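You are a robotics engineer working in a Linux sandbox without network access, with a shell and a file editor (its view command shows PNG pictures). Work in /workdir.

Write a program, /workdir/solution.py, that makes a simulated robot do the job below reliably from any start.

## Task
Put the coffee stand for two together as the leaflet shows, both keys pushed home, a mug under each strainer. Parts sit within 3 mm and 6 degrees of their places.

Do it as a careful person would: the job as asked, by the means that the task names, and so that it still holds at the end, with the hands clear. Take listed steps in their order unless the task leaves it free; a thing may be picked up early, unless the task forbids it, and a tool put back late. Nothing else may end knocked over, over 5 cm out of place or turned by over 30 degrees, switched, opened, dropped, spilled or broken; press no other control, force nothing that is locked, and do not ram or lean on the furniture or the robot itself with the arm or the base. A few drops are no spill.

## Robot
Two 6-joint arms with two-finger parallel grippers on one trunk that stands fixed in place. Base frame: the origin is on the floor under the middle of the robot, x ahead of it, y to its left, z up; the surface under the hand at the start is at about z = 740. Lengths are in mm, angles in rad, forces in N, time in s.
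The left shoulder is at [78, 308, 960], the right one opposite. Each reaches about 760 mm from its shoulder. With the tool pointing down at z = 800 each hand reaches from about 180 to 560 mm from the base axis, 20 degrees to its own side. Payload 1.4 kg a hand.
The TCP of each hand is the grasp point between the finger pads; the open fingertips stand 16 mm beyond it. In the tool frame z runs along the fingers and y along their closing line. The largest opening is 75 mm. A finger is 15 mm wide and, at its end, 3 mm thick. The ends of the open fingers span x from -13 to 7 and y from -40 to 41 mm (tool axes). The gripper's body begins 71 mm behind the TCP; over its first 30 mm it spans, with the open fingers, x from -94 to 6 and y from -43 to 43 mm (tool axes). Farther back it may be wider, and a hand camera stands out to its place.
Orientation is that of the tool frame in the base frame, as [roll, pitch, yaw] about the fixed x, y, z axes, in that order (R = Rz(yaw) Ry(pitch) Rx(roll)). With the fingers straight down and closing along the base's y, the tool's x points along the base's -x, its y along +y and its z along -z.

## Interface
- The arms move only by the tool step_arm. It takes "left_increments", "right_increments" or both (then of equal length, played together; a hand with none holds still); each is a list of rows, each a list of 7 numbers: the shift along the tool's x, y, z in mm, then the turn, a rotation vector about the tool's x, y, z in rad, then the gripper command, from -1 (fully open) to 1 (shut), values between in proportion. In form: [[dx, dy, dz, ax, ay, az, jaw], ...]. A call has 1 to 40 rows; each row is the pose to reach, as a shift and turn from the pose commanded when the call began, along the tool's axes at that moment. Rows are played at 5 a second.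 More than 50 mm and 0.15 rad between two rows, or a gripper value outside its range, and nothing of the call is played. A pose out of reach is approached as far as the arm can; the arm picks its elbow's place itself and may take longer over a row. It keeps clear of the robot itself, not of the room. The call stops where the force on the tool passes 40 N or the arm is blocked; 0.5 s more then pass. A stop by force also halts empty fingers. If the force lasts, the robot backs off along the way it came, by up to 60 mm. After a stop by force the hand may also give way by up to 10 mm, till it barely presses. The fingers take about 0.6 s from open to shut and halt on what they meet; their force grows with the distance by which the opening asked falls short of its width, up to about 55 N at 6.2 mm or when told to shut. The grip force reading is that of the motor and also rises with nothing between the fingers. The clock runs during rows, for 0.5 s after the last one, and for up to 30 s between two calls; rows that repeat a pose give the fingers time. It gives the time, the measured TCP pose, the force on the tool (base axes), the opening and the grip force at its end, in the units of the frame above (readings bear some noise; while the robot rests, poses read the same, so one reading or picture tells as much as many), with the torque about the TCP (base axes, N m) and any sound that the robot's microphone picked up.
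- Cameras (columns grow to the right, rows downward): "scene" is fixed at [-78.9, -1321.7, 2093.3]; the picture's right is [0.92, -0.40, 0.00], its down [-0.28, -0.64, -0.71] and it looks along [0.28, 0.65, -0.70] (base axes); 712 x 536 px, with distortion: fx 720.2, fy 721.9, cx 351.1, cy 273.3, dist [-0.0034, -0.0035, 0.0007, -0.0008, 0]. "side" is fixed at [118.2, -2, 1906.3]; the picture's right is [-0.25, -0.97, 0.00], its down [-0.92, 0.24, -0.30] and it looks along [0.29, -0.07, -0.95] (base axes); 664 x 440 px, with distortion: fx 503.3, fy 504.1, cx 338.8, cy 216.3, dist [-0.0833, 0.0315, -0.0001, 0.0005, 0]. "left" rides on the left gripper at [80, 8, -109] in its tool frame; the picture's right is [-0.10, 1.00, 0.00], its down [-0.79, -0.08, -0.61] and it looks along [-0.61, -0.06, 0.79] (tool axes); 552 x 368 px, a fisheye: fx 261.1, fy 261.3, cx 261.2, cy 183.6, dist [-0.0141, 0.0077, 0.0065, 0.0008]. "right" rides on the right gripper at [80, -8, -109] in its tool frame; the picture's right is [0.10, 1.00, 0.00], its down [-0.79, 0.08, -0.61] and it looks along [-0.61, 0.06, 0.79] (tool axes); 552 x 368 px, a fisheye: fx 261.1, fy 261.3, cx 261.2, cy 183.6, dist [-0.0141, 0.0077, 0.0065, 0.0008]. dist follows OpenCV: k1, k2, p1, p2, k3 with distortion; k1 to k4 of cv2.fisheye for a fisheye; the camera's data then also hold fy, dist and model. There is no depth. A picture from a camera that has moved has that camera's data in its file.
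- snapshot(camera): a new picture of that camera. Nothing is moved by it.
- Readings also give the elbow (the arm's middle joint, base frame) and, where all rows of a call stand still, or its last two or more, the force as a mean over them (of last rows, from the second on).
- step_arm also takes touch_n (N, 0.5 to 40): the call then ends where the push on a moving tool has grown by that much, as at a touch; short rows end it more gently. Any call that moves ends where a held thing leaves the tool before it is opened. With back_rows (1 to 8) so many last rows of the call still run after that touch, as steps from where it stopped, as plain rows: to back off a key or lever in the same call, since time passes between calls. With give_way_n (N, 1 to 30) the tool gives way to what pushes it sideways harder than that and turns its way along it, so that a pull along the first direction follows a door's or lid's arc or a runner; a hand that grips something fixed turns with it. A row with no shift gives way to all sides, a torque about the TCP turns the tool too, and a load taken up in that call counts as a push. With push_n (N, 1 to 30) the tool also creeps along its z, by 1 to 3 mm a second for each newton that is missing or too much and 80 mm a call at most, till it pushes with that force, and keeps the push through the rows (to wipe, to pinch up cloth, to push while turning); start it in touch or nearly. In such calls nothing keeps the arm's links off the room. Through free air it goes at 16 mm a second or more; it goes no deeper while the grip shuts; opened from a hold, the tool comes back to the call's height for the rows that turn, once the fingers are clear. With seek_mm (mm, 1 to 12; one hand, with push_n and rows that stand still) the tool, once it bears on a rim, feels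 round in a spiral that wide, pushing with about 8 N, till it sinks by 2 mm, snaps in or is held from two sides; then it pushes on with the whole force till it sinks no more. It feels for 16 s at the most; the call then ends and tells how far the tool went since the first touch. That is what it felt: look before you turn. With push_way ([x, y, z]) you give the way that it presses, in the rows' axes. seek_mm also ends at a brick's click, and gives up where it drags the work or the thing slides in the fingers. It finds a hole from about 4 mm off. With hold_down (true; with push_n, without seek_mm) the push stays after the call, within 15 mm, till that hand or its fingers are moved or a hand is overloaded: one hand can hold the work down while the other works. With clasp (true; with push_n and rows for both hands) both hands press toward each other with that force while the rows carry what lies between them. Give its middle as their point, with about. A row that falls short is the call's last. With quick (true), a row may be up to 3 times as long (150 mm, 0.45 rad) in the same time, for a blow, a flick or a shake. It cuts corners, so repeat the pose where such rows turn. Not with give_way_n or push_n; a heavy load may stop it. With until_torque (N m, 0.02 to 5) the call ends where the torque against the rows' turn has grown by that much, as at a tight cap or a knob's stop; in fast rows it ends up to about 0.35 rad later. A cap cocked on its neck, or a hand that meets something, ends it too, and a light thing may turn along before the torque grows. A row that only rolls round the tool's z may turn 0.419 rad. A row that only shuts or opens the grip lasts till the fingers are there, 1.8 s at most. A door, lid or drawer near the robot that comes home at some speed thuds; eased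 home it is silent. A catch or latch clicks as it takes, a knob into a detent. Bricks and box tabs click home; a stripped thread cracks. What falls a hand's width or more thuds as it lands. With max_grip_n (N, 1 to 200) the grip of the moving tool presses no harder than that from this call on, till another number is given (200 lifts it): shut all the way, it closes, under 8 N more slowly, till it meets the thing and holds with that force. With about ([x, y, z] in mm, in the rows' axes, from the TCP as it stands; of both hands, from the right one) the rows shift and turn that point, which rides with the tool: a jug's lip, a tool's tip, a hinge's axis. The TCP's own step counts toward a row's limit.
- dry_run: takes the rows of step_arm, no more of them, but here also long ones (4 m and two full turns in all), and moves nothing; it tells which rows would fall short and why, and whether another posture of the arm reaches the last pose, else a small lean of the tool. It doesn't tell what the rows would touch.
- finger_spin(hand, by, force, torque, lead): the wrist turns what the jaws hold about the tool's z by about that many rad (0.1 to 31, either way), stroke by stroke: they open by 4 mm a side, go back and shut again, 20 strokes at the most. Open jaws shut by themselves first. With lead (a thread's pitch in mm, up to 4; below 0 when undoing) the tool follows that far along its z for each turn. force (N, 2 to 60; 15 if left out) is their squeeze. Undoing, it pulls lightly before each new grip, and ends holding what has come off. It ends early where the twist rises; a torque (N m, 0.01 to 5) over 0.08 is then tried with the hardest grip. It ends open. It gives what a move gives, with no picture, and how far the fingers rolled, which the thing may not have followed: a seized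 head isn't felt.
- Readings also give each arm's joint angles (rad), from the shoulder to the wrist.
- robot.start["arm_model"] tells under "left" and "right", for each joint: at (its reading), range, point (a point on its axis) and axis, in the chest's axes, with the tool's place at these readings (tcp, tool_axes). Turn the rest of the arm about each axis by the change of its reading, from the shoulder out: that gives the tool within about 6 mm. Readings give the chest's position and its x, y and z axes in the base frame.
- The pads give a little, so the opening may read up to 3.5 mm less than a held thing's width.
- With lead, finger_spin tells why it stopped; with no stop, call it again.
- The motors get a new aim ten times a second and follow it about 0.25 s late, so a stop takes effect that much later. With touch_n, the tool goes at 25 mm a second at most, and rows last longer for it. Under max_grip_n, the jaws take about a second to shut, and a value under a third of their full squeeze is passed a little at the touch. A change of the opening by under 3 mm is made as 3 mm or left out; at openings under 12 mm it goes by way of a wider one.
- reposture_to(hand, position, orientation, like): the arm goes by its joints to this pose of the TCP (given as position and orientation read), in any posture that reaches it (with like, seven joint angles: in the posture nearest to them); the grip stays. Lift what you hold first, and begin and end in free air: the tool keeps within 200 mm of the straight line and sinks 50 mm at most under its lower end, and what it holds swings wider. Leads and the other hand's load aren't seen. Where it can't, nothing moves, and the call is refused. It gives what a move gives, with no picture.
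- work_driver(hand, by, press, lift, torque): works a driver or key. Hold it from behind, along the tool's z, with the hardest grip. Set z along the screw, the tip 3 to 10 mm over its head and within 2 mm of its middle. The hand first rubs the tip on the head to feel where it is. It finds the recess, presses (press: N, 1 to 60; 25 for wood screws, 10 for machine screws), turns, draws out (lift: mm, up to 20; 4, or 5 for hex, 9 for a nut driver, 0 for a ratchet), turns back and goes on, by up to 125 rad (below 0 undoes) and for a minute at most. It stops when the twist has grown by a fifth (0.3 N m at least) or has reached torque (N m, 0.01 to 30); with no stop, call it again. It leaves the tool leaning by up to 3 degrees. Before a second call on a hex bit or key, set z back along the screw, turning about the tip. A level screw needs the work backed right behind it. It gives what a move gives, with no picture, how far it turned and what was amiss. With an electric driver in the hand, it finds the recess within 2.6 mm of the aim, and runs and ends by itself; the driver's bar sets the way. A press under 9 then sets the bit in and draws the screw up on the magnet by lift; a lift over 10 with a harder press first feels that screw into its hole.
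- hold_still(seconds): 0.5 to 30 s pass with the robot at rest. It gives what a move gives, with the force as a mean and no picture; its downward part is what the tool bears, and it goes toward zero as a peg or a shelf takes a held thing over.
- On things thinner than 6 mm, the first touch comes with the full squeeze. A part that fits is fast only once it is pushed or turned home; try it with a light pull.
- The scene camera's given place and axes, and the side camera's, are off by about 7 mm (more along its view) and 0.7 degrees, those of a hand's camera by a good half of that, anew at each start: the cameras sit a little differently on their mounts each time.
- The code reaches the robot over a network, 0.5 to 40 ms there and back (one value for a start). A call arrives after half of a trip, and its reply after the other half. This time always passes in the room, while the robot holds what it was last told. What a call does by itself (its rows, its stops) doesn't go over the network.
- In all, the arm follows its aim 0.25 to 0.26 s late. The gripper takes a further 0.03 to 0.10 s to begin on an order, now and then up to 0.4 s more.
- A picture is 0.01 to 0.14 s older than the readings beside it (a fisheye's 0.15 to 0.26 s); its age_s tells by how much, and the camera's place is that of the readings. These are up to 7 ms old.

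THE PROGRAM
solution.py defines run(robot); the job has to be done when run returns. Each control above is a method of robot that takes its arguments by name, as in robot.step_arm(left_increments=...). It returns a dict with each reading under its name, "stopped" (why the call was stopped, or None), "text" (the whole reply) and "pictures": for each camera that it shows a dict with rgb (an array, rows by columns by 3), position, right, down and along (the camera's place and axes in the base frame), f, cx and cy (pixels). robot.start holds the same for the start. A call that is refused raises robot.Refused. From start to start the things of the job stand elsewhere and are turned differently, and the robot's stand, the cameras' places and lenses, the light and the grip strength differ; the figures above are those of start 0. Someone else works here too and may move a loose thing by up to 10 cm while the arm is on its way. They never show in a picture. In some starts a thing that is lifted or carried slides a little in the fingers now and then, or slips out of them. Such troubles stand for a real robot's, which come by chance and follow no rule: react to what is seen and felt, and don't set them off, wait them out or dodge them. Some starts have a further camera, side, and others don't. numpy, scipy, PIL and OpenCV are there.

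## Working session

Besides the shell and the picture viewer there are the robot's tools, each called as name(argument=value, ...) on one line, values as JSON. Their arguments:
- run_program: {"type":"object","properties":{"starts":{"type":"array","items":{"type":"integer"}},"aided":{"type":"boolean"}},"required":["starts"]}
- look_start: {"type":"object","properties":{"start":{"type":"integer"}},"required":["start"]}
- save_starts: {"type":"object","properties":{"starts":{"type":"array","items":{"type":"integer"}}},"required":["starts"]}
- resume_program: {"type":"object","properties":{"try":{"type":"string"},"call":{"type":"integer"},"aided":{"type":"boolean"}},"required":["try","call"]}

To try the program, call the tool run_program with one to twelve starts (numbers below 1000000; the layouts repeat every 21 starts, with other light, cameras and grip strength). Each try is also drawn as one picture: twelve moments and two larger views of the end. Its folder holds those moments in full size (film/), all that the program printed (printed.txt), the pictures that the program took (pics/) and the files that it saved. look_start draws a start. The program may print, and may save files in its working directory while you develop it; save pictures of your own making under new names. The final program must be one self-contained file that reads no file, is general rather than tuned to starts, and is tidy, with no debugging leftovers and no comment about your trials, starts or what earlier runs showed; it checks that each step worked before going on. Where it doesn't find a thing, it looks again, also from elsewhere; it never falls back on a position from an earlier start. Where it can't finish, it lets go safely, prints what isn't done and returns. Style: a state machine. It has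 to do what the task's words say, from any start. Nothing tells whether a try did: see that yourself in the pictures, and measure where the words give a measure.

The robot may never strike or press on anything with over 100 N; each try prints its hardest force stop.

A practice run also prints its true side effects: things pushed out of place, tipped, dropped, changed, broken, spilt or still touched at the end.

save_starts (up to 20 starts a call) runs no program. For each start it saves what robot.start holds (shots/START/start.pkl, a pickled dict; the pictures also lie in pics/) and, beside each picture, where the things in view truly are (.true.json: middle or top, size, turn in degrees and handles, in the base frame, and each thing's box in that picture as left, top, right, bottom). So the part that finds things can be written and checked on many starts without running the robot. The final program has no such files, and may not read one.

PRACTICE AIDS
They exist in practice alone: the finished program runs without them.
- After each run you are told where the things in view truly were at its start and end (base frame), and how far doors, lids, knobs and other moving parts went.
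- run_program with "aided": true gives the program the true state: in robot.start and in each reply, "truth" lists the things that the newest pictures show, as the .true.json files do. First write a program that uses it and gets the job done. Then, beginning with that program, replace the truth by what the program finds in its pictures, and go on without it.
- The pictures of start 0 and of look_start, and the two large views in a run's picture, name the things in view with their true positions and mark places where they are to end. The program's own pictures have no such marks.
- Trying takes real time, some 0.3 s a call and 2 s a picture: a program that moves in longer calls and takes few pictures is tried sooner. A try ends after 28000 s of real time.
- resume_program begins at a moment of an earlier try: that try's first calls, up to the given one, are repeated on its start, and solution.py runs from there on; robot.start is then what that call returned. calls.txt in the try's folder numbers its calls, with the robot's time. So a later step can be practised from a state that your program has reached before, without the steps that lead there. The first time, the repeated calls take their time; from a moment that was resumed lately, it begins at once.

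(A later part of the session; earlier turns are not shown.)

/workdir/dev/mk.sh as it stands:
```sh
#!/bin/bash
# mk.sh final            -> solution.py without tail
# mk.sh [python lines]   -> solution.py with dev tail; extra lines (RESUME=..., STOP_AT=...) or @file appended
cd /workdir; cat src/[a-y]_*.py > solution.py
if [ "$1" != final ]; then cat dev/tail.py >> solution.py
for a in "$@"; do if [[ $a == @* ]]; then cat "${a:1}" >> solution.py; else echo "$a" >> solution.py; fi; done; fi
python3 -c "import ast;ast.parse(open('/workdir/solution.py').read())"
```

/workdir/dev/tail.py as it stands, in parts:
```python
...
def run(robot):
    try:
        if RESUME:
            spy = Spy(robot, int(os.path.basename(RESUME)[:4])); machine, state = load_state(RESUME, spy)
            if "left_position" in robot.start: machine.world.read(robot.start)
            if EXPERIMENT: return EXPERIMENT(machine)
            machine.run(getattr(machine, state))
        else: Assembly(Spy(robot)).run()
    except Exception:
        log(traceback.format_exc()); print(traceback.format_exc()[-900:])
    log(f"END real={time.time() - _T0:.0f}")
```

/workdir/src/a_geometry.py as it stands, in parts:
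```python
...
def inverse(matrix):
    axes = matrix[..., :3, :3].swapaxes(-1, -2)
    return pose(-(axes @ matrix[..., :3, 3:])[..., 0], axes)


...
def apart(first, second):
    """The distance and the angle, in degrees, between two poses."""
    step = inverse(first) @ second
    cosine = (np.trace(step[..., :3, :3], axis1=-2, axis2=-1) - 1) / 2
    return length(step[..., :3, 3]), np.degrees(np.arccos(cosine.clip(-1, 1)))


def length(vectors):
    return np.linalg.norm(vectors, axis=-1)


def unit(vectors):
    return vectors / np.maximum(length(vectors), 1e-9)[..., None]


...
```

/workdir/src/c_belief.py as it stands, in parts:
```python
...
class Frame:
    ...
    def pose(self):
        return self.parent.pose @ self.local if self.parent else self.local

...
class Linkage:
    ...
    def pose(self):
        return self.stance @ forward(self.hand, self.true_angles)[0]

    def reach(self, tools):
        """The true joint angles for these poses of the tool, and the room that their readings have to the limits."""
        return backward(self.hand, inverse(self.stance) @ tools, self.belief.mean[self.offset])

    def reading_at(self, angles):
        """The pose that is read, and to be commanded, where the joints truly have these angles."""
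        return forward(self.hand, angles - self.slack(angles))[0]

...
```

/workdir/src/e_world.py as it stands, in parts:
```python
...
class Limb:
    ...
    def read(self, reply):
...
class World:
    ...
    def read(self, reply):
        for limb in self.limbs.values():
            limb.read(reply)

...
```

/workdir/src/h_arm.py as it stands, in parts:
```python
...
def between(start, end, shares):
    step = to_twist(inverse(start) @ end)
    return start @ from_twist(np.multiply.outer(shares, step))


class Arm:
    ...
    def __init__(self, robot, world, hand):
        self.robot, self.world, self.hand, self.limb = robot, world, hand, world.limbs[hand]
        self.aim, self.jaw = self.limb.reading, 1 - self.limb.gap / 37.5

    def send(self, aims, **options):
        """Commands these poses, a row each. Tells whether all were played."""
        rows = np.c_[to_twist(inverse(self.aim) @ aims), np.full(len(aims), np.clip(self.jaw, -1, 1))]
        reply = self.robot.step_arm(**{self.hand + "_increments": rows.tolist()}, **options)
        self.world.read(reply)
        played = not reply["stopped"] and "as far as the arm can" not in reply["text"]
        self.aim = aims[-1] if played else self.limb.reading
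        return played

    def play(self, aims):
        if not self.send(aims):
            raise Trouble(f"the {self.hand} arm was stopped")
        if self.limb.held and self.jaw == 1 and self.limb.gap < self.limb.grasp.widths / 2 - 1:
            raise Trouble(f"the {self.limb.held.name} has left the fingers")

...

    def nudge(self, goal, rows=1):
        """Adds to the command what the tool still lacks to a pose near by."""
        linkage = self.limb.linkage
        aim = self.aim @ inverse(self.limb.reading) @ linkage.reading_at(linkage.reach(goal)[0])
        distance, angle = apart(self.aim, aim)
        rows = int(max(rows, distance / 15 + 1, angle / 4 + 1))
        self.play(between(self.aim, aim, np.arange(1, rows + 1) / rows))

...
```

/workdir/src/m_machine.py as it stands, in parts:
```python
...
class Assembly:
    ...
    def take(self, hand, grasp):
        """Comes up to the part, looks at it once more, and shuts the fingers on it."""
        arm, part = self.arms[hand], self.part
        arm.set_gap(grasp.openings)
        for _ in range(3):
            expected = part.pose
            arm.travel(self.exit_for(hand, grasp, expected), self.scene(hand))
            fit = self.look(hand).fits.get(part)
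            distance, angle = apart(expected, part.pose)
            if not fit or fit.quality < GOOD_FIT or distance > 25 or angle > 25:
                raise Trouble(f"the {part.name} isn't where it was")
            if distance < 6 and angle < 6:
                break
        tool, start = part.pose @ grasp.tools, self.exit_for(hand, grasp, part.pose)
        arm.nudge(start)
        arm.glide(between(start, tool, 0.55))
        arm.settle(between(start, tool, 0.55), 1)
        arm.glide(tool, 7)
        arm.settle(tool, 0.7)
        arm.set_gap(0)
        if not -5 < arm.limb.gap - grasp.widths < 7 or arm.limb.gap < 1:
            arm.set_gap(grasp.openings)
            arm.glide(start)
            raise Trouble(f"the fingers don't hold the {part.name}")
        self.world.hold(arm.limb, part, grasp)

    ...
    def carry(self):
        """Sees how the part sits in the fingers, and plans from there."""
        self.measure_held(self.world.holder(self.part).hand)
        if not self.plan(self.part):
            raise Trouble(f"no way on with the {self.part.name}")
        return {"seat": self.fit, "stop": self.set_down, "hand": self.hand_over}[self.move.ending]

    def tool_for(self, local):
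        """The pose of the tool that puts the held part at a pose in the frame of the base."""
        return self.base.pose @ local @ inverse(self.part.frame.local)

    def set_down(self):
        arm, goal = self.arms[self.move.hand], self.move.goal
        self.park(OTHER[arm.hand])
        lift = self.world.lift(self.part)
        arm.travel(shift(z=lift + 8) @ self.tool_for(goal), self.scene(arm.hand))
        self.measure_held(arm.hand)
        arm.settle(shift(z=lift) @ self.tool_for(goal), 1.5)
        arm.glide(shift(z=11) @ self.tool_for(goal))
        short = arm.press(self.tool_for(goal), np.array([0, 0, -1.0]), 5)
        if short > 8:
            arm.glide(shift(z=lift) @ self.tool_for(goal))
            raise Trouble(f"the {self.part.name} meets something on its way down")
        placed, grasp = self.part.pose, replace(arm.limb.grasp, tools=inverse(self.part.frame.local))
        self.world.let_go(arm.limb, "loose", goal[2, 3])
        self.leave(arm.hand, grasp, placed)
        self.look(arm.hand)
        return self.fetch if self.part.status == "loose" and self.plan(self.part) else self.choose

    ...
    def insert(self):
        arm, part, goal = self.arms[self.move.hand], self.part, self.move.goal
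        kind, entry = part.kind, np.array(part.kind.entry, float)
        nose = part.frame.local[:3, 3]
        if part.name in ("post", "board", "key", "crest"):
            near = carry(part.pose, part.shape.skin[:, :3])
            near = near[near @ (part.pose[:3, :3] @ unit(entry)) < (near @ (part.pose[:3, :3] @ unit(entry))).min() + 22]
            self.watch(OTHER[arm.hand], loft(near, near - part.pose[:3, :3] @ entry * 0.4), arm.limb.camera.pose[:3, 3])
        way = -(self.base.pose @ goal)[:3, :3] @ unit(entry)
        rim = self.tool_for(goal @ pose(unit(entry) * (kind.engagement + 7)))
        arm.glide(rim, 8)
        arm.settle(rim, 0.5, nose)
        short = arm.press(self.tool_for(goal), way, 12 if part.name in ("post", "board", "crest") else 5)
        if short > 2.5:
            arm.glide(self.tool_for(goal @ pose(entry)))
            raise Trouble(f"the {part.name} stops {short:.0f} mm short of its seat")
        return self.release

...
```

View /workdir/tmp/a.png

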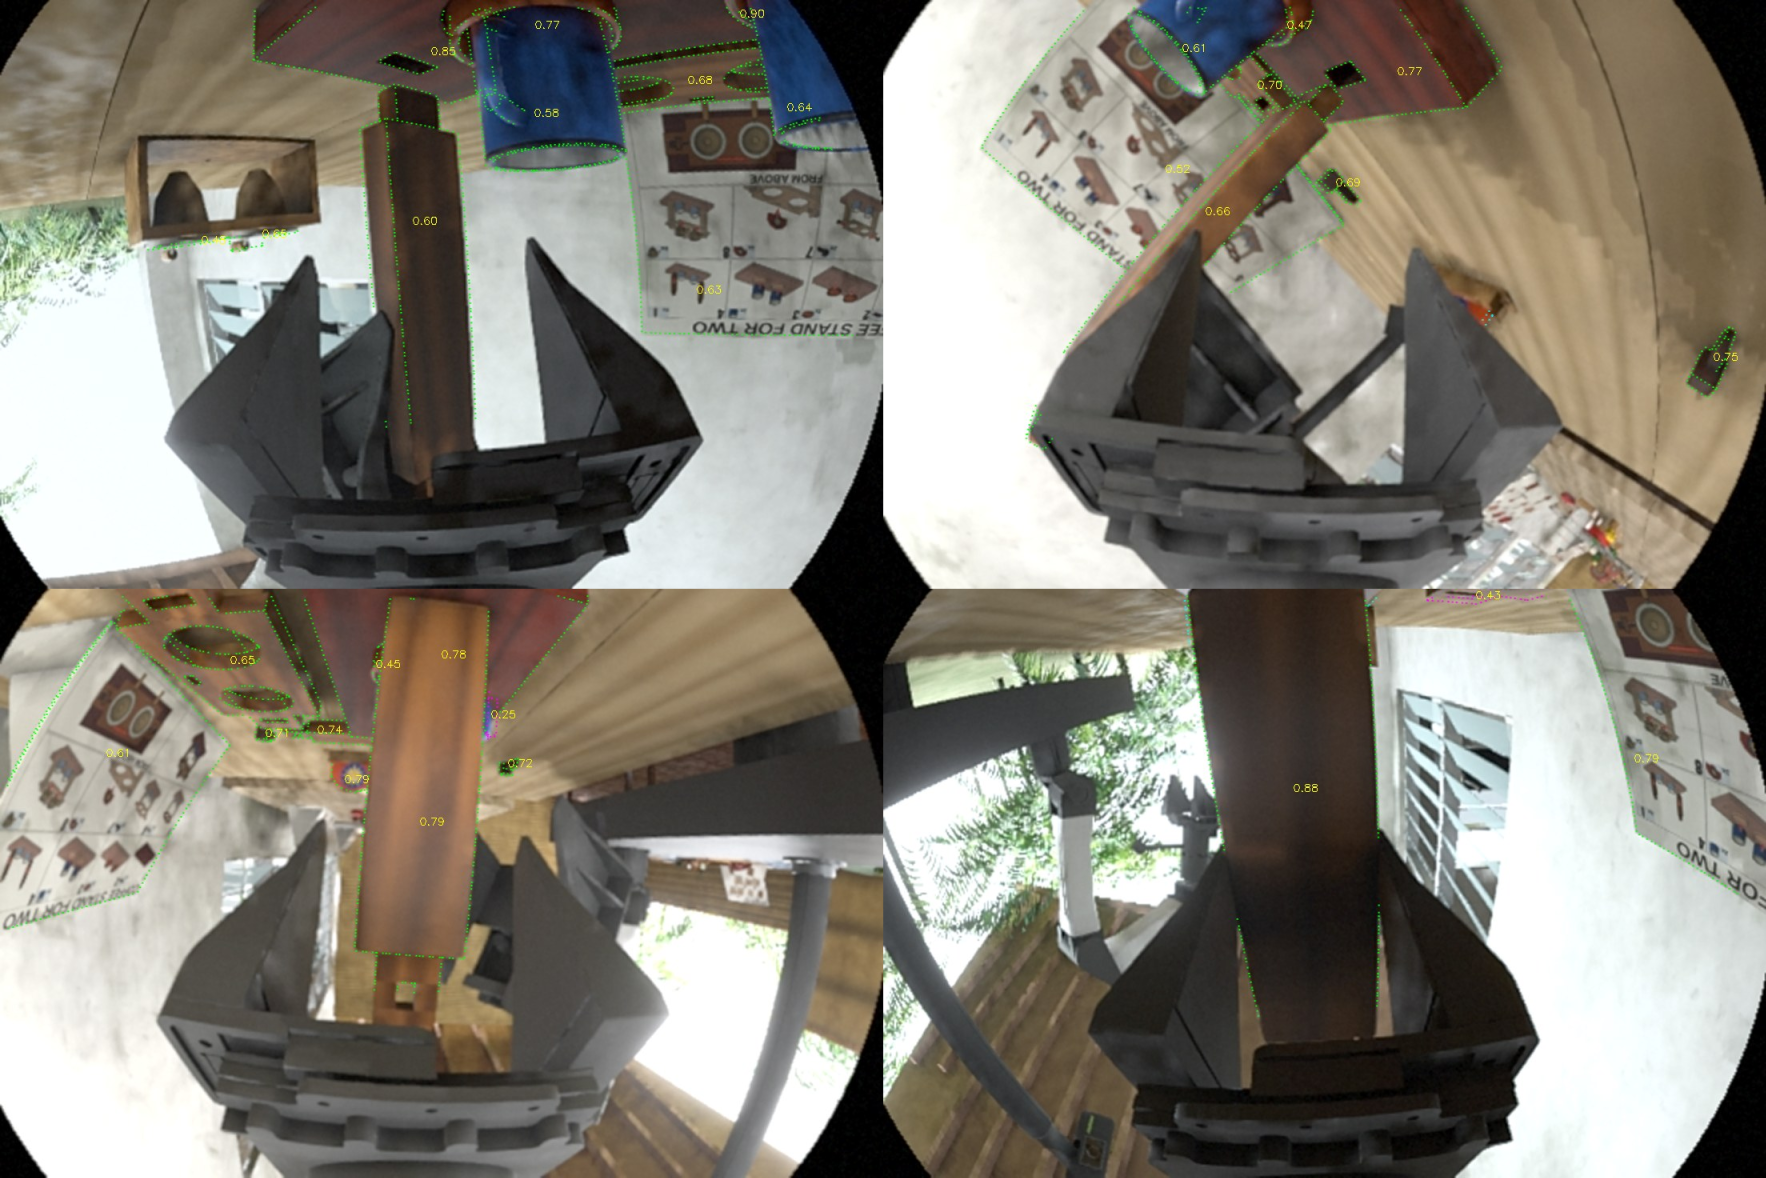

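```bash
cd /workdir; python3 - <<'E'
p='src/h_arm.py';s=open(p).read()
a=s.index("    def nudge(self")
s=s[:a]+'''    def nudge(self, goal, rows=1, gain=0.7):
        """Commands the step from the last goal to a new one near by, and a share of what the tool still lacked."""
        linkage, reading = self.limb.linkage, self.limb.reading
        start = reading if self.goal is None else between(self.goal, reading, gain)
        target = linkage.reading_at(linkage.reach(goal)[0])
        aim = self.aim @ inverse(start) @ target
        distance, angle = apart(self.aim, aim)
        rows = int(max(rows, distance / 15 + 1, angle / 4 + 1))
        self.play(between(self.aim, aim, np.arange(1, rows + 1) / rows))
        self.goal = target

    def settle(self, goal, within, point=(0, 0, 0), way=np.zeros(3)):
        """Corrects the tool's pose until a point that rides with it is within so many mm, or more along a way."""
        for _ in range(5):
            error = carry(self.limb.pose, [point])[0] - carry(goal, [point])[0]
            if length(error - 0.7 * way * (error @ way)) < within and apart(self.limb.pose, goal)[1] < 0.7 * within:
                break
            self.nudge(goal, 2)

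    def glide(self, goal, stride=12):
        """Goes straight to a pose in short steps."""
        start = self.limb.pose
        count = int(apart(start, goal)[0] / stride) + 1
        for step in between(start, goal, np.arange(1, count + 1) / count):
            self.nudge(step)

    def press(self, goal, way, lead, guided=0, stride=3.5):
        """Creeps along a direction through a pose until the command has run ahead by a lead, and then eases off.

        Over the last guided mm the work leads the tool sideways. Gives the distance by which it stopped short.
        """
        def short():
            return (goal[:3, 3] - self.limb.pose[:3, 3]) @ way

        ahead, touching, least = 0, self.aim, short()
        while ahead < lead and least > -5:
            if least < guided:
                goal = pose(way * short()) @ between(self.limb.pose, pose(-way * short()) @ goal, 0.7)
            self.goal = self.goal if self.goal is None else pose(way * ((self.limb.reading - self.goal)[:3, 3] @ way)) @ self.goal
            self.nudge(pose(way * (stride - short())) @ goal)
            moved, least = least - short(), min(least, short())
            ahead = max(0, ahead + stride - 2.5 * max(moved, 0))
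            if ahead < 1.2 * stride:
                touching = self.aim
        self.play(between(self.aim, touching, [0.5, 1]))
        return least
'''
s=s.replace("self.aim, self.jaw = self.limb.reading, 1 - self.limb.gap / 37.5","self.aim, self.goal, self.jaw = self.limb.reading, None, 1 - self.limb.gap / 37.5")
s=s.replace("self.aim = aims[-1] if played else self.limb.reading","self.aim, self.goal = aims[-1] if played else self.limb.reading, None")
open(p,'w').write(s)
p='src/m_machine.py';s=open(p).read()
s=s.replace("np.array([0, 0, -1.0]), 5)","np.array([0, 0, -1.0]), 11)")
s=s.replace('''        arm.settle(rim, 0.5, nose)
        short = arm.press(self.tool_for(goal), way, 12 if part.name in ("post", "board", "crest") else 5)
''','''        arm.settle(rim, 0.7, nose, way)
        short = arm.press(self.tool_for(goal), way, 18 if part.name in ("post", "board", "crest") else 11, kind.engagement - 6)
''')
s=s.replace("arm.settle(between(start, tool, 0.55), 1)","arm.settle(between(start, tool, 0.55), 1.5, way=unit((tool - start)[:3, 3]))")
s=s.replace("arm.settle(tool, 0.7)","arm.settle(tool, 1.2)")
open(p,'w').write(s)
p='dev/tail.py';s=open(p).read()
s=s.replace('''            if "left_position" in robot.start''','''            for a in machine.arms.values(): a.__dict__.setdefault("goal", None)
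            if "left_position" in robot.start''')
open(p,'w').write(s)
E
dev/mk.sh "STOP_AT=lambda m,s: s=='insert' and m.part.name=='key'" "RESUME='/workdir/runs/011_start12/ck/0485_insert.pkl'"
```

```text
(no output)
```

resume_program(try="runs/011_start12", call=485, aided=true)

```text
start 12: the program ran to its end; ended at 734 s after 172 calls; force stops 0; side effects: duo key0 is still touched; picture: runs/012_start12/film.png
truly, at the start (base frame, mm): stand post middle [500.0, 224.0, 749.0], turned -179.0 degrees; wooden key middle [279.0, 328.0, 750.0], turned -104.0 degrees; drip dish middle [437.0, -261.0, 748.0], turned -174.0 degrees; blue enamel mug middle [720.0, -273.0, 771.0], turned -55.0 degrees; strainer cone middle [412.0, -449.0, 812.0], turned 0.0 degrees; stand post middle [504.0, 316.0, 749.0], turned 180.0 degrees; wooden key middle [649.0, 254.0, 750.0], turned 96.0 degrees; drip dish middle [289.0, -165.0, 748.0], turned -32.0 degrees; blue enamel mug middle [588.0, -260.0, 771.0], turned 97.0 degrees; strainer cone middle [508.0, -449.0, 812.0], turned 0.0 degrees; top board middle [600.0, 0.0, 759.0], turned -90.0 degrees; painted crest middle [530.0, 380.0, 776.0], turned 0.0 degrees; stand base middle [445.0, 0.0, 756.0], turned -90.0 degrees
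truly, at the end (base frame, mm): stand post middle [445.0, 120.0, 870.0], turned -90.0 degrees; wooden key middle [445.0, -166.0, 974.0], turned 90.0 degrees; drip dish middle [446.0, 57.0, 776.0], turned -101.0 degrees; blue enamel mug middle [436.0, -53.0, 803.0], turned -178.0 degrees; strainer cone middle [412.0, -449.0, 812.0], turned 0.0 degrees; stand post middle [407.0, -229.0, 749.0], turned 172.0 degrees; wooden key middle [649.0, 254.0, 750.0], turned 96.0 degrees; drip dish middle [446.0, -55.0, 776.0], turned -16.0 degrees; blue enamel mug middle [437.0, 56.0, 803.0], turned -170.0 degrees; strainer cone middle [508.0, -449.0, 812.0], turned 0.0 degrees; top board middle [445.0, -7.0, 940.0], turned -90.0 degrees; painted crest middle [530.0, 380.0, 776.0], turned 0.0 degrees; stand base middle [445.0, 0.0, 756.0], turned -90.0 degrees
```

```bash
cd /workdir; grep -v "truth stand base" runs/012_start12/log.txt | cut -c1-180 | head -230
```

```text
STATE #485 t=0 real=134 insert post
  #486 543.1 r n3 d[0. 0. 0.] p[ 212.1 -482.  1010.9] F[ 0.8 -0.4  0.3] g74.5 0.0  
  #487 546.5 r n11 d[121.8 336.  -51.4] p[ 415.6 -186.4 1017.8] F[-4.4 -3.5 -3.4] g74.5 0.0  
  #488 549.2 r n11 d[132.4 303.6  59.9] p[382.4 117.3 876.3] F[-0.4 -0.3  1.6] g74.5 0.2  
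  #489 550.0 r n1 d[0. 0. 0.] p[382.6 117.2 876.4] F[ 1.4 -0.4 -0.5] g74.5 0.0  
LOOK #490 right 2.9s mug:0.58/184 pos:0.09/198 mug:0.70/151 boa:0.67/154 bas:0.81/143 pos:0.78/137 lea:0.64/128 dis:0.73/74 dis:0.75/53 cre:0.81/43 key:0.72/42 | 
     post held in base [-126.1   -1.8   48.8   -0.3    0.6  179.9] sd [0.38 0.89 0.46 0.24 0.18 0.79] off grasp [-0.9 -0.  -1.4 -0.6 -0.2 -0.1]
     truth stand post [444.0, 127.0, 905.0] -89.0 0 [788.0, 1022.0]
     truth stand post [407.0, -229.0, 749.0] 172.0 90 [740.0, 758.0]
  #491 551.5 l n1 d[4.1 0.1 1.6] p[442.9 131.9 895.7] F[-1.2 -1.2 -0.6] g49.7 52.4  
  #492 552.3 l n1 d[4.3 0.9 2.3] p[445.3 129.7 891. ] F[ 1.6  1.  -1.2] g49.7 51.9  
  #493 553.2 l n2 d[ 0.  -0.5 -0.4] p[444.7 129.1 890.3] F[ 0.6  1.4 -2.3] g49.7 52.1  
  #494 554.2 l n2 d[-0.3 -0.1 -0.9] p[443.5 129.8 890. ] F[ 0.  -0.3 -2. ] g49.7 51.9  
  #495 555.1 l n2 d[-0.5  0.8 -0.4] p[444.5 129.5 891.2] F[-1.1 -1.  -1. ] g49.7 51.9  
  #496 556.1 l n2 d[ 0.3  0.  -0.5] p[444.  130.2 892. ] F[-1.3 -0.9 -1. ] g49.7 52.4  
  #497 556.8 l n1 d[ 3.5 -0.   0.6] p[446.3 130.3 889.5] F[-0.3 -0.8  0. ] g49.7 52.4  
  #498 557.6 l n1 d[ 3.3 -1.6  0.6] p[444.8 130.6 885.2] F[-0.2 -0.6  0.5] g49.7 52.2  
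  #499 558.3 l n1 d[ 3.3 -0.6  0.9] p[444.7 130.7 882.1] F[-0.9 -0.1  0.1] g49.7 51.8  
  #500 559.1 l n1 d[ 3.3 -0.5  0.9] p[444.1 130.3 878.8] F[ 0.4  0.7 -0.3] g49.7 51.8  
  #501 559.8 l n1 d[ 3.5 -0.2  0.7] p[444.3 130.2 875.1] F[-2.9 -0.7 -1.1] g49.7 51.9  
  #502 560.6 l n1 d[ 3.5 -0.4  0.6] p[444.3 130.2 871.5] F[ 0.  -0.5 -0.5] g49.7 52.0  
  #503 561.3 l n1 d[ 3.4 -0.4  0.6] p[443.6 129.7 868.8] F[-4.7 -2.7  0.8] g49.7 52.0  
  #504 562.1 l n1 d[ 3.5 -0.2  0.4] p[443.9 129.9 864.7] F[-2.9 -1.1 -0.3] g49.7 52.2  
  #505 562.8 l n1 d[ 3.4 -0.4  0.6] p[445.5 130.9 864.4] F[-3.9 -2.2  2.1] g49.7 52.3  
  #506 563.6 l n1 d[ 3.3 -1.   1. ] p[445.1 129.8 864.3] F[0.1 0.1 1.8] g49.7 51.8  
  #507 564.4 l n1 d[ 3.4 -0.7  0.4] p[444.8 129.  864. ] F[-4.8 -0.9  3.9] g49.7 52.2  
  #508 565.1 l n1 d[ 3.5 -0.5  0.2] p[444.6 129.4 863.7] F[-0.3  0.4  5.1] g49.7 52.0  
  #509 565.9 l n1 d[ 3.5 -0.4  0.4] p[444.4 128.9 863.3] F[-5.  -0.9  5. ] g49.7 52.2  
  #510 566.7 l n1 d[ 3.5 -0.3  0.2] p[444.6 129.  863.1] F[-1.7  2.4  6.3] g49.7 52.0  
  #511 567.5 l n1 d[ 3.5 -0.4  0.4] p[444.6 128.6 863.1] F[0.4 4.6 5.2] g49.7 52.2  
  #512 568.4 l n2 d[-20.6   3.4  -3. ] p[444.1 128.9 864.5] F[ 2.1  0.7 -1.5] g49.7 51.5  
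STATE #512 t=568 real=176 release post
  #513 569.8 l n3 d[0. 0. 0.] p[443.  129.  864.2] F[ 0.5  0.5 -1. ] g68.4 0.0  
  #514 570.6 l n1 d[-2.5 -0.1 -4.2] p[442.3 130.9 868.2] F[-3.6 -2.6  0.4] g68.4 0.1  
  #515 571.4 l n1 d[-1.7  0.1 -5.5] p[443.9 135.9 874.3] F[-1.6 -0.4  1.1] g68.4 0.2  
  #516 572.1 l n1 d[ 0.  -1.4 -4.5] p[442.6 140.7 873.1] F[ 1.2  1.7 -0.5] g68.4 0.0  
  #517 572.9 l n1 d[-6.  -0.4 -9.6] p[441.4 148.3 881.6] F[-2.1 -2.   1.6] g68.4 0.0  
  #518 573.6 l n1 d[ -5.6  -0.4 -10.2] p[441.3 157.9 888.3] F[-3.4 -3.   1. ] g68.4 0.1  
  #519 574.4 l n1 d[0. 0. 0.] p[441.2 157.7 888.5] F[-1.4 -0.9  0.4] g68.4 0.0  
LOOK #520 left 2.0s pos:0.84/221 lea:0.76/79 boa:0.63/61 mug:0.50/29 bas:0.40/10 | 
     post fitted in base [-122.5   -1.7   15.8    0.3   -0.9 -179.7] sd [1.08 0.48 0.75 0.2  0.35 0.95]
     truth stand post [445.0, 125.0, 870.0] -89.0 0 [753.0, 987.0]
     truth stand post [407.0, -229.0, 749.0] 172.0 90 [740.0, 758.0]
STATE #520 t=574 real=184 choose post
  #521 578.3 l n14 d[ -34.8  -90.4 -238.7] p[352.  390.6 950.4] F[ 0.  -0.1 -0.9] g68.4 0.1  
  #522 581.4 l n13 d[ 119.6    3.3 -151.8] p[ 203.3  495.8 1020.6] F[ 1.3 -1.7 -0.9] g68.4 0.1  
  #523 584.5 r n11 d[ -49.2 -274.8  -65.1] p[ 347.5 -156.9  958.9] F[2.7 2.9 0.3] g74.5 0.0  
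  #524 587.1 r n10 d[ -37.3 -355.9    1.5] p[ 212.1 -482.  1012.6] F[ 2.3 -0.7 -0.1] g74.5 0.1  
LOOK #525 side 1.1s boa:0.69/272 lea:0.82/233 bas:0.69/127 str:0.77/64 mug:0.69/59 str:0.85/57 mug:0.76/58 pos:0.33/52 pos:0.70/41 cre:0.80/32 key:0.72/23 dis:0.65/21 dis:0.55/21 k
     post fitted in base [-123.7   -1.6   15.4    0.2   -0.8 -179.3] sd [0.82 0.46 0.69 0.19 0.28 0.85]
     truth stand post [445.0, 125.0, 870.0] -89.0 0 [753.0, 987.0]
     truth stand post [407.0, -229.0, 749.0] 172.0 90 [740.0, 758.0]
PLAN board 1.7s left w18 tcp[-59.7 -46.    9.1] z[ 0.64  0.   -0.77] > seat [ -0.  -0. 208.] cost 5.3
STATE #525 t=587 real=197 fetch board
  #526 590.6 l n3 d[0. 0. 0.] p[ 201.7  494.9 1019.4] F[0.3 0.  0.6] g42.5 0.0  
  #527 593.8 l n13 d[ -67.6 -255.9   74.4] p[453.  405.  958.2] F[-2.9  0.1 -1.8] g42.5 0.0  
  #528 596.8 l n12 d[-132.3 -248.4  235.4] p[558.6  88.6 806.2] F[ 5.1  0.6 -0.4] g42.5 0.1  
  #529 597.5 l n1 d[0. 0. 0.] p[558.7  88.9 806.2] F[ 0.6 -0.2  0.1] g42.5 0.1  
LOOK #530 left 1.9s boa:0.77/500 bas:0.51/293 pos:0.71/214 lea:0.76/129 dis:0.63/58 mug:0.81/39 dis:0.85/23 str:0.58/21 str:0.23/15 | 
     board loose in base [  0.1 155.2  11.6  -0.1  -0.   -0.1] sd [0.13 0.1  0.15 0.07 0.05 0.06]
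     truth top board [600.0, 0.0, 759.0] -90.0 0 [752.0, 766.0]
  #531 598.9 l n1 d[-2.7 -2.8  2.8] p[553.   86.7 802. ] F[-11.2   2.8   0.1] g42.5 0.1  
  #532 599.7 l n1 d[-0.5 -0.2 10.6] p[555.4  77.5 799.6] F[-1.9  0.2  1. ] g42.5 0.0  
  #533 600.4 l n1 d[ 1.4 -0.6 11.6] p[553.6  71.7 787. ] F[4.8 0.1 0. ] g42.5 0.1  
  #534 601.2 l n1 d[-1.8  1.7  9.2] p[556.   64.1 783.8] F[-3.7  2.2 -0.2] g42.5 0.1  
  #535 602.1 l n2 d[ 1.1 -0.4  1. ] p[556.   64.5 783.2] F[-1.5  0.8  0.4] g42.5 0.0  
  #536 602.9 l n1 d[-0.3 -0.2  6.5] p[554.5  60.4 776.6] F[-3.9  1.2  0.7] g42.5 0.1  
  #537 603.6 l n1 d[-0.6  0.7  6.3] p[556.   55.6 772.4] F[-8.5  2.6  1.6] g42.5 0.1  
  #538 604.4 l n1 d[ 0.1 -0.5  6.6] p[556.4  51.1 767.3] F[ 7.9 -1.7  0.1] g42.5 0.0  
  #539 605.2 l n1 d[ 0.2 -0.9  6.6] p[555.1  47.7 762.3] F[-10.2   3.4   1. ] g42.5 0.1  
  #540 606.6 l n3 d[0. 0. 0.] p[555.4  46.4 762.3] F[ 2.1 -0.5  1.8] g17.6 51.7  
  #541 607.4 l n1 d[-6.9  0.7 -8.5] p[553.8  48.7 763.8] F[-8.6  1.1 -0.5] g17.6 51.6  
  #542 608.4 l n2 d[-12.1   2.4 -12.7] p[546.   50.6 772. ] F[-1.2 -0.2 -4.3] g17.6 51.7  
STATE #542 t=608 real=215 carry board
  #543 609.1 l n1 d[0. 0. 0.] p[546.   50.7 771.7] F[ 0.6  0.3 -3.1] g17.6 51.6  
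LOOK #544 left 2.8s boa:0.72/494 bas:0.43/190 pos:0.69/115 lea:0.86/90 mug:0.67/64 dis:0.78/41 dis:0.77/15 | 
     board held in base [ -4.2 145.2  16.6  -3.    1.6   0.4] sd [0.49 0.4  0.33 0.18 0.2  0.2 ] off grasp [ 0.2 -0.2 -0.1 -0.2 -0.   0.2]
     truth top board [591.0, 4.0, 764.0] -90.0 3 [751.0, 778.0]
PLAN board 0.1s left w18 tcp[-59.9 -46.2   9. ] z[ 0.64  0.   -0.77] > seat [  0.  -0. 208.] cost 2.4
STATE #544 t=609 real=218 fit board
  #545 613.2 l n11 d[-159.4 -133.8 -186.9] p[ 399.2   56.  1010.6] F[ 4.6 -1.3  0.4] g17.6 52.0  
  #546 614.2 l n2 d[-5.4  3.2  0.7] p[ 401.5   51.4 1013.6] F[ 4.2 -0.4 -0.3] g17.6 51.8  
  #547 614.9 l n1 d[0. 0. 0.] p[ 401.6   51.6 1013.5] F[ 1.7 -1.2 -1.3] g17.6 52.0  
LOOK #548 left 2.3s boa:0.78/493 mug:0.69/132 dis:0.76/57 bas:0.74/45 pos:0.06/26 lea:0.51/26 | 
     board held in base [ -0.4   0.2 262.9   0.2   0.4   0.1] sd [0.61 0.5  0.64 0.2  0.19 0.2 ] off grasp [ 0.1 -0.   0.2 -0.2 -0.   0.1]
     truth top board [445.0, 1.0, 1009.0] -90.0 0 [1001.0, 1017.0]
STATE #548 t=615 real=227 insert board
  #549 620.1 r n18 d[ 257.1  383.  -109.4] p[ 372.6  -36.  1037.2] F[0.5 0.9 3.4] g74.5 0.1  
  #550 620.8 r n1 d[0. 0. 0.] p[ 372.9  -36.2 1037.4] F[0.3 0.4 1.4] g74.5 0.0  
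LOOK #551 right 2.5s boa:0.85/367 pos:0.79/108 lea:0.52/93 pos:0.02/67 | 
     board held in base [ -0.8   0.3 263.1   0.2   0.3   0.1] sd [0.4  0.4  0.35 0.14 0.14 0.16] off grasp [ 0.1 -0.1  0.2 -0.2  0.1  0.1]
     truth top board [445.0, 1.0, 1009.0] -90.0 0 [1001.0, 1017.0]
  #552 622.0 l n1 d[ 2.7 -0.6  3.8] p[ 401.2   51.3 1009.2] F[ 2.6 -0.7 -0.1] g17.6 52.1  
  #553 622.8 l n1 d[ 2.8 -0.4  4. ] p[ 400.7   51.2 1004.4] F[ 1.8 -0.8 -1. ] g17.6 52.5  
  #554 623.7 l n2 d[-0.1  0.4  0.3] p[ 401.9   51.7 1004.5] F[ 6.3 -3.5  0.9] g17.6 51.9  
  #555 624.7 l n2 d[-0.4 -0.4  0.5] p[ 399.7   50.6 1005. ] F[-3.2  1.7 -4.7] g17.6 52.1  
  #556 625.6 l n2 d[0.6 1.  0.3] p[ 401.6   50.3 1004.9] F[-0.9  0.1 -1.9] g17.6 51.8  
  #557 626.4 l n1 d[ 2.5 -0.6  2.5] p[ 401.3   50.5 1004. ] F[-0.4  0.4 -1.8] g17.6 51.7  
  #558 627.1 l n1 d[ 2.4 -0.3  2.6] p[401.2  50.5 999.6] F[ 0.6  0.5 -1.5] g17.6 52.4  
  #559 627.9 l n1 d[ 2.4 -0.3  2.6] p[401.2  50.8 995.4] F[ 1.3 -0.7 -1.6] g17.6 52.5  
  #560 628.7 l n1 d[ 2.2 -0.3  2.7] p[401.4  49.6 993.4] F[ 2.2 -0.5 -0.6] g17.6 52.2  
  #561 629.4 l n1 d[ 2.9 -0.4  2.2] p[401.6  51.6 988.1] F[-7.7  2.6 -4.8] g17.6 52.4  
  #562 630.1 l n1 d[ 1.9 -0.5  2.9] p[401.8  50.4 986.7] F[ 0.  -0.2 -0.6] g17.6 52.1  
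  #563 630.9 l n1 d[ 2.4 -0.6  2.6] p[400.9  50.6 982.7] F[ 1.5 -0.2 -1.1] g17.6 52.0  
  #564 631.7 l n1 d[ 2.3 -0.1  2.7] p[401.4  50.3 979.9] F[ 0.8 -0.6 -1.4] g17.6 51.6  
  #565 632.4 l n1 d[ 2.3 -0.4  2.6] p[401.2  50.4 974.7] F[ 2.3 -0.1 -1.3] g17.6 51.7  
  #566 633.2 l n1 d[ 2.2 -0.3  2.7] p[400.9  50.8 970.9] F[ 3.4 -0.9 -0.7] g17.6 51.9  
  #567 633.9 l n1 d[ 2.1 -0.2  2.8] p[401.5  50.1 969.2] F[-0.2 -0.3 -0.1] g17.6 51.7  
  #568 634.7 l n1 d[ 2.4 -0.5  2.6] p[401.1  49.8 965.1] F[ 0.6  0.8 -1.3] g17.6 51.9  
  #569 635.4 l n1 d[ 2.4 -0.4  2.6] p[401.4  49.3 962. ] F[ 0.3  0.3 -0.2] g17.6 51.6  
  #570 636.2 l n1 d[ 2.5 -0.5  2.5] p[401.4  50.5 958.7] F[ 0.9  0.6 -0.6] g17.6 52.4  
  #571 636.9 l n1 d[ 2.  -0.4  2.9] p[401.7  49.6 958.7] F[2.  0.  1.3] g17.6 51.7  
  #572 637.7 l n1 d[ 2.4 -0.6  2.6] p[402.6  49.3 958. ] F[-1.   0.3  0.9] g17.6 51.6  
  #573 638.4 l n1 d[ 2.4 -0.9  2.5] p[402.   48.8 957.6] F[0.6 0.2 3.1] g17.6 52.5  
  #574 639.2 l n1 d[ 2.6 -0.5  2.5] p[402.2  48.7 957.1] F[ 0.1 -0.8  4.5] g17.6 51.5  
  #575 640.0 l n1 d[ 2.5 -0.6  2.5] p[402.3  47.9 956.9] F[-1.6 -0.8  4.4] g17.6 51.9  
  #576 640.7 l n1 d[ 2.7 -0.6  2.4] p[402.6  46.9 956.1] F[ 2.2 -1.7  8. ] g17.6 52.1  
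  #577 641.5 l n1 d[ 2.9 -0.7  2.2] p[402.8  46.7 955.8] F[0.5 0.1 8.1] g17.6 52.2  
  #578 642.2 l n1 d[ 2.8 -0.7  2.3] p[402.7  46.5 955.4] F[-2.7  0.1  6.9] g17.6 52.2  
  #579 643.2 l n2 d[-18.    4.4 -17.3] p[402.2  48.  955.8] F[-3.8  1.6 -2.5] g17.6 52.3  
STATE #579 t=643 real=267 release board
  #580 644.5 l n3 d[0. 0. 0.] p[404.4  47.3 956.9] F[ 0.8 -1.3 -0.1] g41.8 0.0  
  #581 645.3 l n1 d[ 0.2  0.1 -5.8] p[405.1  49.3 961.6] F[ 0.  -0.4 -0.2] g41.8 0.1  
  #582 646.0 l n1 d[ 1.3 -0.4 -6.5] p[404.7  53.6 966.1] F[-0.6 -1.1 -1.2] g41.8 0.1  
  #583 646.8 l n1 d[ 1.3 -0.1 -6.2] p[404.6  59.  969.7] F[ 0.2  0.6 -1.1] g41.8 0.1  
  #584 647.5 l n1 d[ 0.2  0.1 -5.9] p[405.8  63.1 974.8] F[-1.1  0.1 -0.7] g41.8 0.0  
  #585 648.5 l n2 d[  0.6   0.2 -17.3] p[403.8  74.3 986.6] F[-0.6 -0.9 -0.7] g41.8 0.0  
  #586 649.4 l n2 d[  1.    0.9 -17.7] p[404.8  86.6 999.6] F[-1.   0.1 -1.9] g41.8 0.0  
  #587 650.2 l n1 d[0. 0. 0.] p[404.8  86.6 999.5] F[0.4 0.7 0.2] g41.8 0.0  
LOOK #588 left 1.9s boa:0.65/370 pos:0.45/138 lea:0.70/80 mug:0.60/56 bas:0.70/34 pos:0.37/23 mug:0.53/20 dis:0.70/20 | board~11
     board fitted in base [  4.6  -0.2 195.1   0.1   7.4   0.4] sd [0.59 0.41 0.52 0.21 0.19 0.2 ]
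     truth top board [445.0, -7.0, 940.0] -90.0 7 [914.0, 967.0]
STATE #588 t=650 real=274 choose board
  #589 654.1 l n13 d[ 173.4  -41.1 -187.3] p[ 380.2  344.  1029. ] F[2.7 0.2 2.3] g41.8 0.1  
  #590 657.3 l n13 d[205.6  53.  -95. ] p[ 203.9  493.6 1019.2] F[-2.2  0.1 -2.2] g41.8 0.0  
  #591 661.6 r n18 d[  90.5 -368.  -284.8] p[ 210.7 -482.  1011.3] F[-2.4  2.2 -3.7] g74.5 0.0  
LOOK #592 side 1.0s boa:0.67/303 lea:0.80/233 bas:0.69/73 str:0.76/64 str:0.86/58 pos:0.38/39 cre:0.81/28 pos:0.52/23 key:0.73/23 mug:0.59/21 key:0.82/20 mug:0.65/19 | 
     board fitted in base [  5.3  -0.1 194.8   0.    7.5   0.3] sd [0.41 0.32 0.5  0.2  0.18 0.15]
     truth top board [445.0, -7.0, 940.0] -90.0 7 [914.0, 967.0]
PLAN key 1.8s left w18 tcp[-13.6   0.   21.8] z[-0.09  0.   -1.  ] > stop [ 113.9 -187.4   -1.2] cost 8.0
STATE #592 t=662 real=285 fetch key
  #593 665.2 l n3 d[0. 0. 0.] p[ 202.5  494.6 1019.1] F[ 0.2 -0.5 -0.3] g35.6 0.0  
  #594 667.5 l n8 d[ 139.7 -169.   152.4] p[277.5 337.3 817.4] F[1.3 1.4 1.1] g35.6 0.1  
  #595 668.2 l n1 d[0. 0. 0.] p[277.2 337.5 817.4] F[ 1.1 -0.3  0.5] g35.6 0.0  
LOOK #596 left 1.8s key:0.69/76 cre:0.84/52 | 
     key loose in base [-327.8 -166.1   -0.4    0.1   -0.   -13.5] sd [0.33 0.25 0.37 0.19 0.19 0.26]
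     truth wooden key [279.0, 328.0, 750.0] -104.0 0 [740.0, 760.0]
     truth wooden key [649.0, 254.0, 750.0] 96.0 0 [740.0, 760.0]
  #597 669.3 l n1 d[ 0.4 -0.1  1.3] p[277.1 336.8 817.1] F[-0.6  0.   0.8] g35.6 0.0  
  #598 670.1 l n1 d[ 0.5  0.1 10.7] p[277.4 338.3 806.5] F[-3.4 -1.   1.9] g35.6 0.0  
  #599 670.8 l n1 d[ 0.7  0.1 11.2] p[277.1 337.8 795.2] F[-0.5 -0.2  1. ] g35.6 0.0  
  #600 671.6 l n1 d[-0.4  0.1 11.1] p[277.6 340.4 783.4] F[-1.9 -2.4  1.6] g35.6 0.1  
  #601 672.3 l n1 d[0.3 0.1 6.6] p[277.9 340.4 777.8] F[-0.4 -0.8  1.2] g35.6 0.0  
  #602 673.1 l n1 d[0.3 0.3 6.8] p[276.5 341.1 769.7] F[-4.  -1.4  1.9] g35.6 0.0  
  #603 673.8 l n1 d[-0.1 -0.8  5.5] p[277.8 341.5 764.4] F[0.  0.  0.6] g35.6 0.1  
  #604 674.6 l n1 d[ 0.3 -0.   6.2] p[277.6 342.7 758.8] F[-0.1 -1.1  1.7] g35.6 0.1  
  #605 675.9 l n3 d[0. 0. 0.] p[277.5 342.7 758.4] F[0.8 0.  1.1] g17.3 51.8  
  #606 676.7 l n1 d[-0.8  0.  -7.3] p[276.  342.1 763.6] F[ 2.6 -0.5 -3.7] g17.3 51.7  
  #607 677.4 l n1 d[-1.8 -0.8 -8.7] p[277.2 342.  772.1] F[-0.1  0.6 -0.9] g17.3 52.1  
  #608 678.2 l n1 d[-1.5  0.  -7.9] p[278.2 342.8 779.6] F[-0.9  0.2 -1. ] g17.3 52.0  
STATE #608 t=678 real=300 carry key
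  #609 678.9 l n1 d[0. 0. 0.] p[278.2 342.9 779.5] F[ 0.3 -0.4 -0.8] g17.3 52.0  
LOOK #610 left 2.0s key:0.85/84 cre:0.85/64 | 
     key held in base [-329.5 -165.2   19.6   -0.2   -1.4  -14.3] sd [1.08 0.69 1.15 0.92 1.18 0.54] off grasp [ 1.8  0.5 -1.7  0.2 -1.2 -0.5]
     truth wooden key [280.0, 328.0, 771.0] -104.0 0 [761.0, 781.0]
     truth wooden key [649.0, 254.0, 750.0] 96.0 0 [740.0, 760.0]
PLAN key 0.4s left w18 tcp[-11.7  -0.5  23.3] z[-0.11  0.   -0.99] > stop [  77.9 -199.4   -1.1] cost 7.2
STATE #610 t=679 real=302 set_down key
  #611 684.9 l n15 d[  50.9  -80.5 -155.1] p[331.9 252.6 928.2] F[-1.7  2.1 -2.3] g17.3 52.1  
  #612 688.5 l n15 d[  44.3 -383.3   42.3] p[ 245.2 -100.2  799.3] F[-1.1  4.5  0.2] g17.3 52.0  
  #613 689.2 l n1 d[0. 0. 0.] p[ 245.2 -100.7  799.3] F[-1.7  3.3  0.1] g17.3 52.2  
LOOK #614 left 2.2s bas:0.56/204 pos:0.07/111 key:0.78/91 mug:0.52/77 dis:0.80/53 | 
     key held in base [  74.1 -198.6   31.4   -1.8    0.1 -172.4] sd [0.99 0.57 1.11 0.84 1.1  0.5 ] off grasp [ 1.9  0.4 -1.6  0.2 -2.1 -0.3]
     truth wooden key [247.0, -74.0, 782.0] 98.0 1 [772.0, 793.0]
     truth wooden key [649.0, 254.0, 750.0] 96.0 0 [740.0, 760.0]
  #615 690.7 l n2 d[-2.  -1.8 10.5] p[ 244.1 -106.   789.9] F[ 3.1 -6.  -1.2] g17.3 51.9  
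  #616 691.6 l n2 d[ 1.3 -0.   0.3] p[ 244.1 -104.9  788.1] F[ 0.4 -0.1  1.4] g17.3 52.1  
  #617 692.4 l n1 d[ 1.9 -0.5 10.1] p[ 243.3 -105.   780.1] F[-0.2 -1.3  0.4] g17.3 52.4  
  #618 693.2 l n1 d[1.  0.3 3.5] p[ 244.6 -104.7  775.3] F[-2.7  6.5  1.2] g17.3 52.5  
  #619 693.9 l n1 d[ 0.7 -0.6  3.4] p[ 244.  -105.4  772.4] F[ 0.3 -0.2  0.1] g17.3 52.2  
  #620 694.7 l n1 d[ 1.2 -0.2  3.4] p[ 243.2 -104.3  768.4] F[-1.4  4.2  1.3] g17.3 51.6  
  #621 695.4 l n1 d[0.3 0.3 3.5] p[ 244.5 -103.9  768.1] F[-0.8  1.3  1.7] g17.3 51.7  
  #622 696.2 l n1 d[ 0.1 -0.6  3.5] p[ 243.9 -104.1  768.1] F[-1.1  3.   4.2] g17.3 52.3  
  #623 696.9 l n1 d[ 0.2 -0.2  3.5] p[ 243.1 -104.5  767.9] F[0.8 0.3 5.3] g17.3 51.7  
  #624 697.7 l n1 d[0.5 0.4 3.5] p[ 243.  -104.6  767.8] F[-0.2  1.3  6.8] g17.3 51.7  
  #625 698.6 l n2 d[ -0.8   0.5 -10.5] p[ 243.6 -104.3  768.4] F[ 0.8 -2.3  1.7] g17.3 52.7  
  #626 700.0 l n3 d[0. 0. 0.] p[ 243.9 -104.6  766.9] F[0.1 1.  0.9] g36.0 0.0  
  #627 700.7 l n1 d[ 0.   0.1 -5.8] p[ 243.1 -102.6  766. ] F[ 0.  -0.6 -0.6] g36.0 0.2  
  #628 701.5 l n1 d[ -1.6   0.8 -10.2] p[ 242.2 -101.9  774.6] F[-0.5  0.8 -2.5] g36.0 0.1  
  #629 702.2 l n1 d[-1.2  1.4 -8.2] p[ 244.5 -102.2  784.3] F[-1.1 -0.9 -0.2] g36.0 0.1  
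  #630 703.0 l n1 d[ 0.1 -0.3 -5.7] p[ 244.1 -101.4  789.6] F[-0.4 -1.4 -0.9] g36.0 0.0  
  #631 703.9 l n2 d[ -0.2   0.5 -17.4] p[243.4 -98.4 807. ] F[ 1.6 -2.6 -1.7] g36.0 0.2  
  #632 704.9 l n2 d[ -0.5   0.8 -17.4] p[242.  -95.5 824. ] F[ 3.6 -7.1 -0.6] g36.0 0.1  
  #633 705.6 l n1 d[0. 0. 0.] p[243.  -95.2 823.5] F[-0.3 -1.8 -1.1] g36.0 0.0  
LOOK #634 left 2.0s bas:0.50/196 pos:0.06/132 mug:0.54/114 key:0.73/76 dis:0.79/62 | 
     key loose in base [  77.3 -200.5   -1.7   -0.2    0.3 -174.1] sd [0.99 0.51 1.41 1.13 1.64 0.72]
     truth wooden key [245.0, -78.0, 750.0] 96.0 0 [740.0, 760.0]
     truth wooden key [649.0, 254.0, 750.0] 96.0 0 [740.0, 760.0]
PLAN key 0.1s right w18 tcp[-19.7   0.   21.4] z[ 0.5   0.   -0.87] > seat [135.  -0. 222.] cost 3.4
STATE #634 t=706 real=335 fetch key
  #635 709.6 l n12 d[ 238.8  172.3 -251.3] p[ 395.5  186.4 1040.8] F[ 5.  -2.   3.4] g36.0 0.0  
  #636 712.5 l n12 d[288.2 210.7 -66.9] p[ 203.2  493.  1021.5] F[2.3 2.3 3.9] g36.0 0.0  
  #637 714.0 r n3 d[0. 0. 0.] p[ 210.9 -482.2 1011.7] F[-0.5 -0.1  0. ] g35.6 0.1  
  #638 717.2 r n13 d[315.5 237.3 119.4] p[ 254.5 -131.   804. ] F[ 0.1 -1.4  1.8] g35.6 0.1  
  #639 718.0 r n1 d[0. 0. 0.] p[ 254.6 -131.2  804. ] F[-0.2 -0.7  1.1] g35.6 0.0  
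LOOK #640 right 1.9s bas:0.55/261 mug:0.54/123 dis:0.72/74 key:0.71/60 dis:0.77/43 pos:0.18/58 | 
     key loose in base [  75.8 -201.3    0.     0.3    0.8 -174.3] sd [0.45 0.36 0.88 0.89 1.11 0.51]
     truth wooden key [245.0, -78.0, 750.0] 96.0 0 [740.0, 760.0]
     truth wooden key [649.0, 254.0, 750.0] 96.0 0 [740.0, 760.0]
  #641 719.2 r n1 d[ 5.2 -2.7  0.9] p[ 250.8 -125.6  804.9] F[ 2.6 -1.3 -1.4] g35.6 0.1  
  #642 720.0 r n1 d[-0.1  0.8 10.6] p[ 250.7 -119.3  796.5] F[ 3.3 -1.  -2.2] g35.6 0.1  
  #643 720.7 r n1 d[-1.4  0.8 10.1] p[ 250.4 -115.3  786.4] F[ 1.5 -1.2  1.5] g35.6 0.0  
  #644 721.5 r n1 d[-0.5  0.9  9.8] p[ 249.9 -110.9  778.1] F[-2.7 -0.1  3.1] g35.6 0.0  
  #645 722.2 r n1 d[0.1 0.5 6.5] p[ 249.9 -108.   773.5] F[-0.3 -1.3  0.7] g35.6 0.0  
  #646 723.0 r n1 d[-0.5  0.6  7.4] p[ 249.5 -105.6  766.6] F[-2.2 -0.8  2.4] g35.6 0.0  
  #647 723.8 r n1 d[0.2 0.8 7. ] p[ 249.  -101.6  760.2] F[-1.6 -1.9  1.2] g35.6 0.1  
  #648 724.5 r n1 d[-0.2  1.   6.4] p[250.5 -99.1 754.7] F[-1.3 -0.9  2.9] g35.6 0.1  
  #649 725.8 r n3 d[0. 0. 0.] p[250.8 -99.  754.6] F[0.  0.1 0.5] g17.3 52.2  
  #650 726.6 r n1 d[ 5.2 -0.5 -9.7] p[250.6 -98.7 763.7] F[ 1.2 -0.4 -2.8] g17.3 52.0  
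  #651 727.4 r n1 d[  5.6  -0.4 -11. ] p[249.4 -99.4 776. ] F[ 0.3  0.1 -2.5] g17.3 51.9  
STATE #651 t=727 real=354 carry key
  #652 728.1 r n1 d[0. 0. 0.] p[249.1 -99.2 775.9] F[-0.9 -0.2 -1. ] g17.3 51.7  
LOOK #653 right 2.2s bas:0.44/286 dis:0.79/77 mug:0.49/73 key:0.85/58 pos:0.07/50 | 
     key held in base [  75.7 -200.6   19.2   -6.3    3.4 -174.3] sd [0.6  0.53 1.54 1.07 1.58 0.57] off grasp [ 3.4  0.1 -2.4  1.8 -4.4  1.2]
     truth wooden key [244.0, -77.0, 772.0] 95.0 1 [761.0, 782.0]
     truth wooden key [649.0, 254.0, 750.0] 96.0 0 [740.0, 760.0]
PLAN key 0.0s right w18 tcp[-17.9  -0.1  25.2] z[ 0.43  0.03 -0.9 ] > seat [135.   0. 222.] cost 2.2
STATE #653 t=728 real=356 fit key
  #654 732.1 r n11 d[   5.7  178.1 -243.4] p[ 447.9 -193.2  985.5] F[-7.2 -1.2 -1.3] g17.3 52.0  
  #655 733.1 r n2 d[ 8.8 -0.2  5.3] p[ 447.8 -182.5  984.3] F[1.3 0.  0.8] g17.3 51.6  
```

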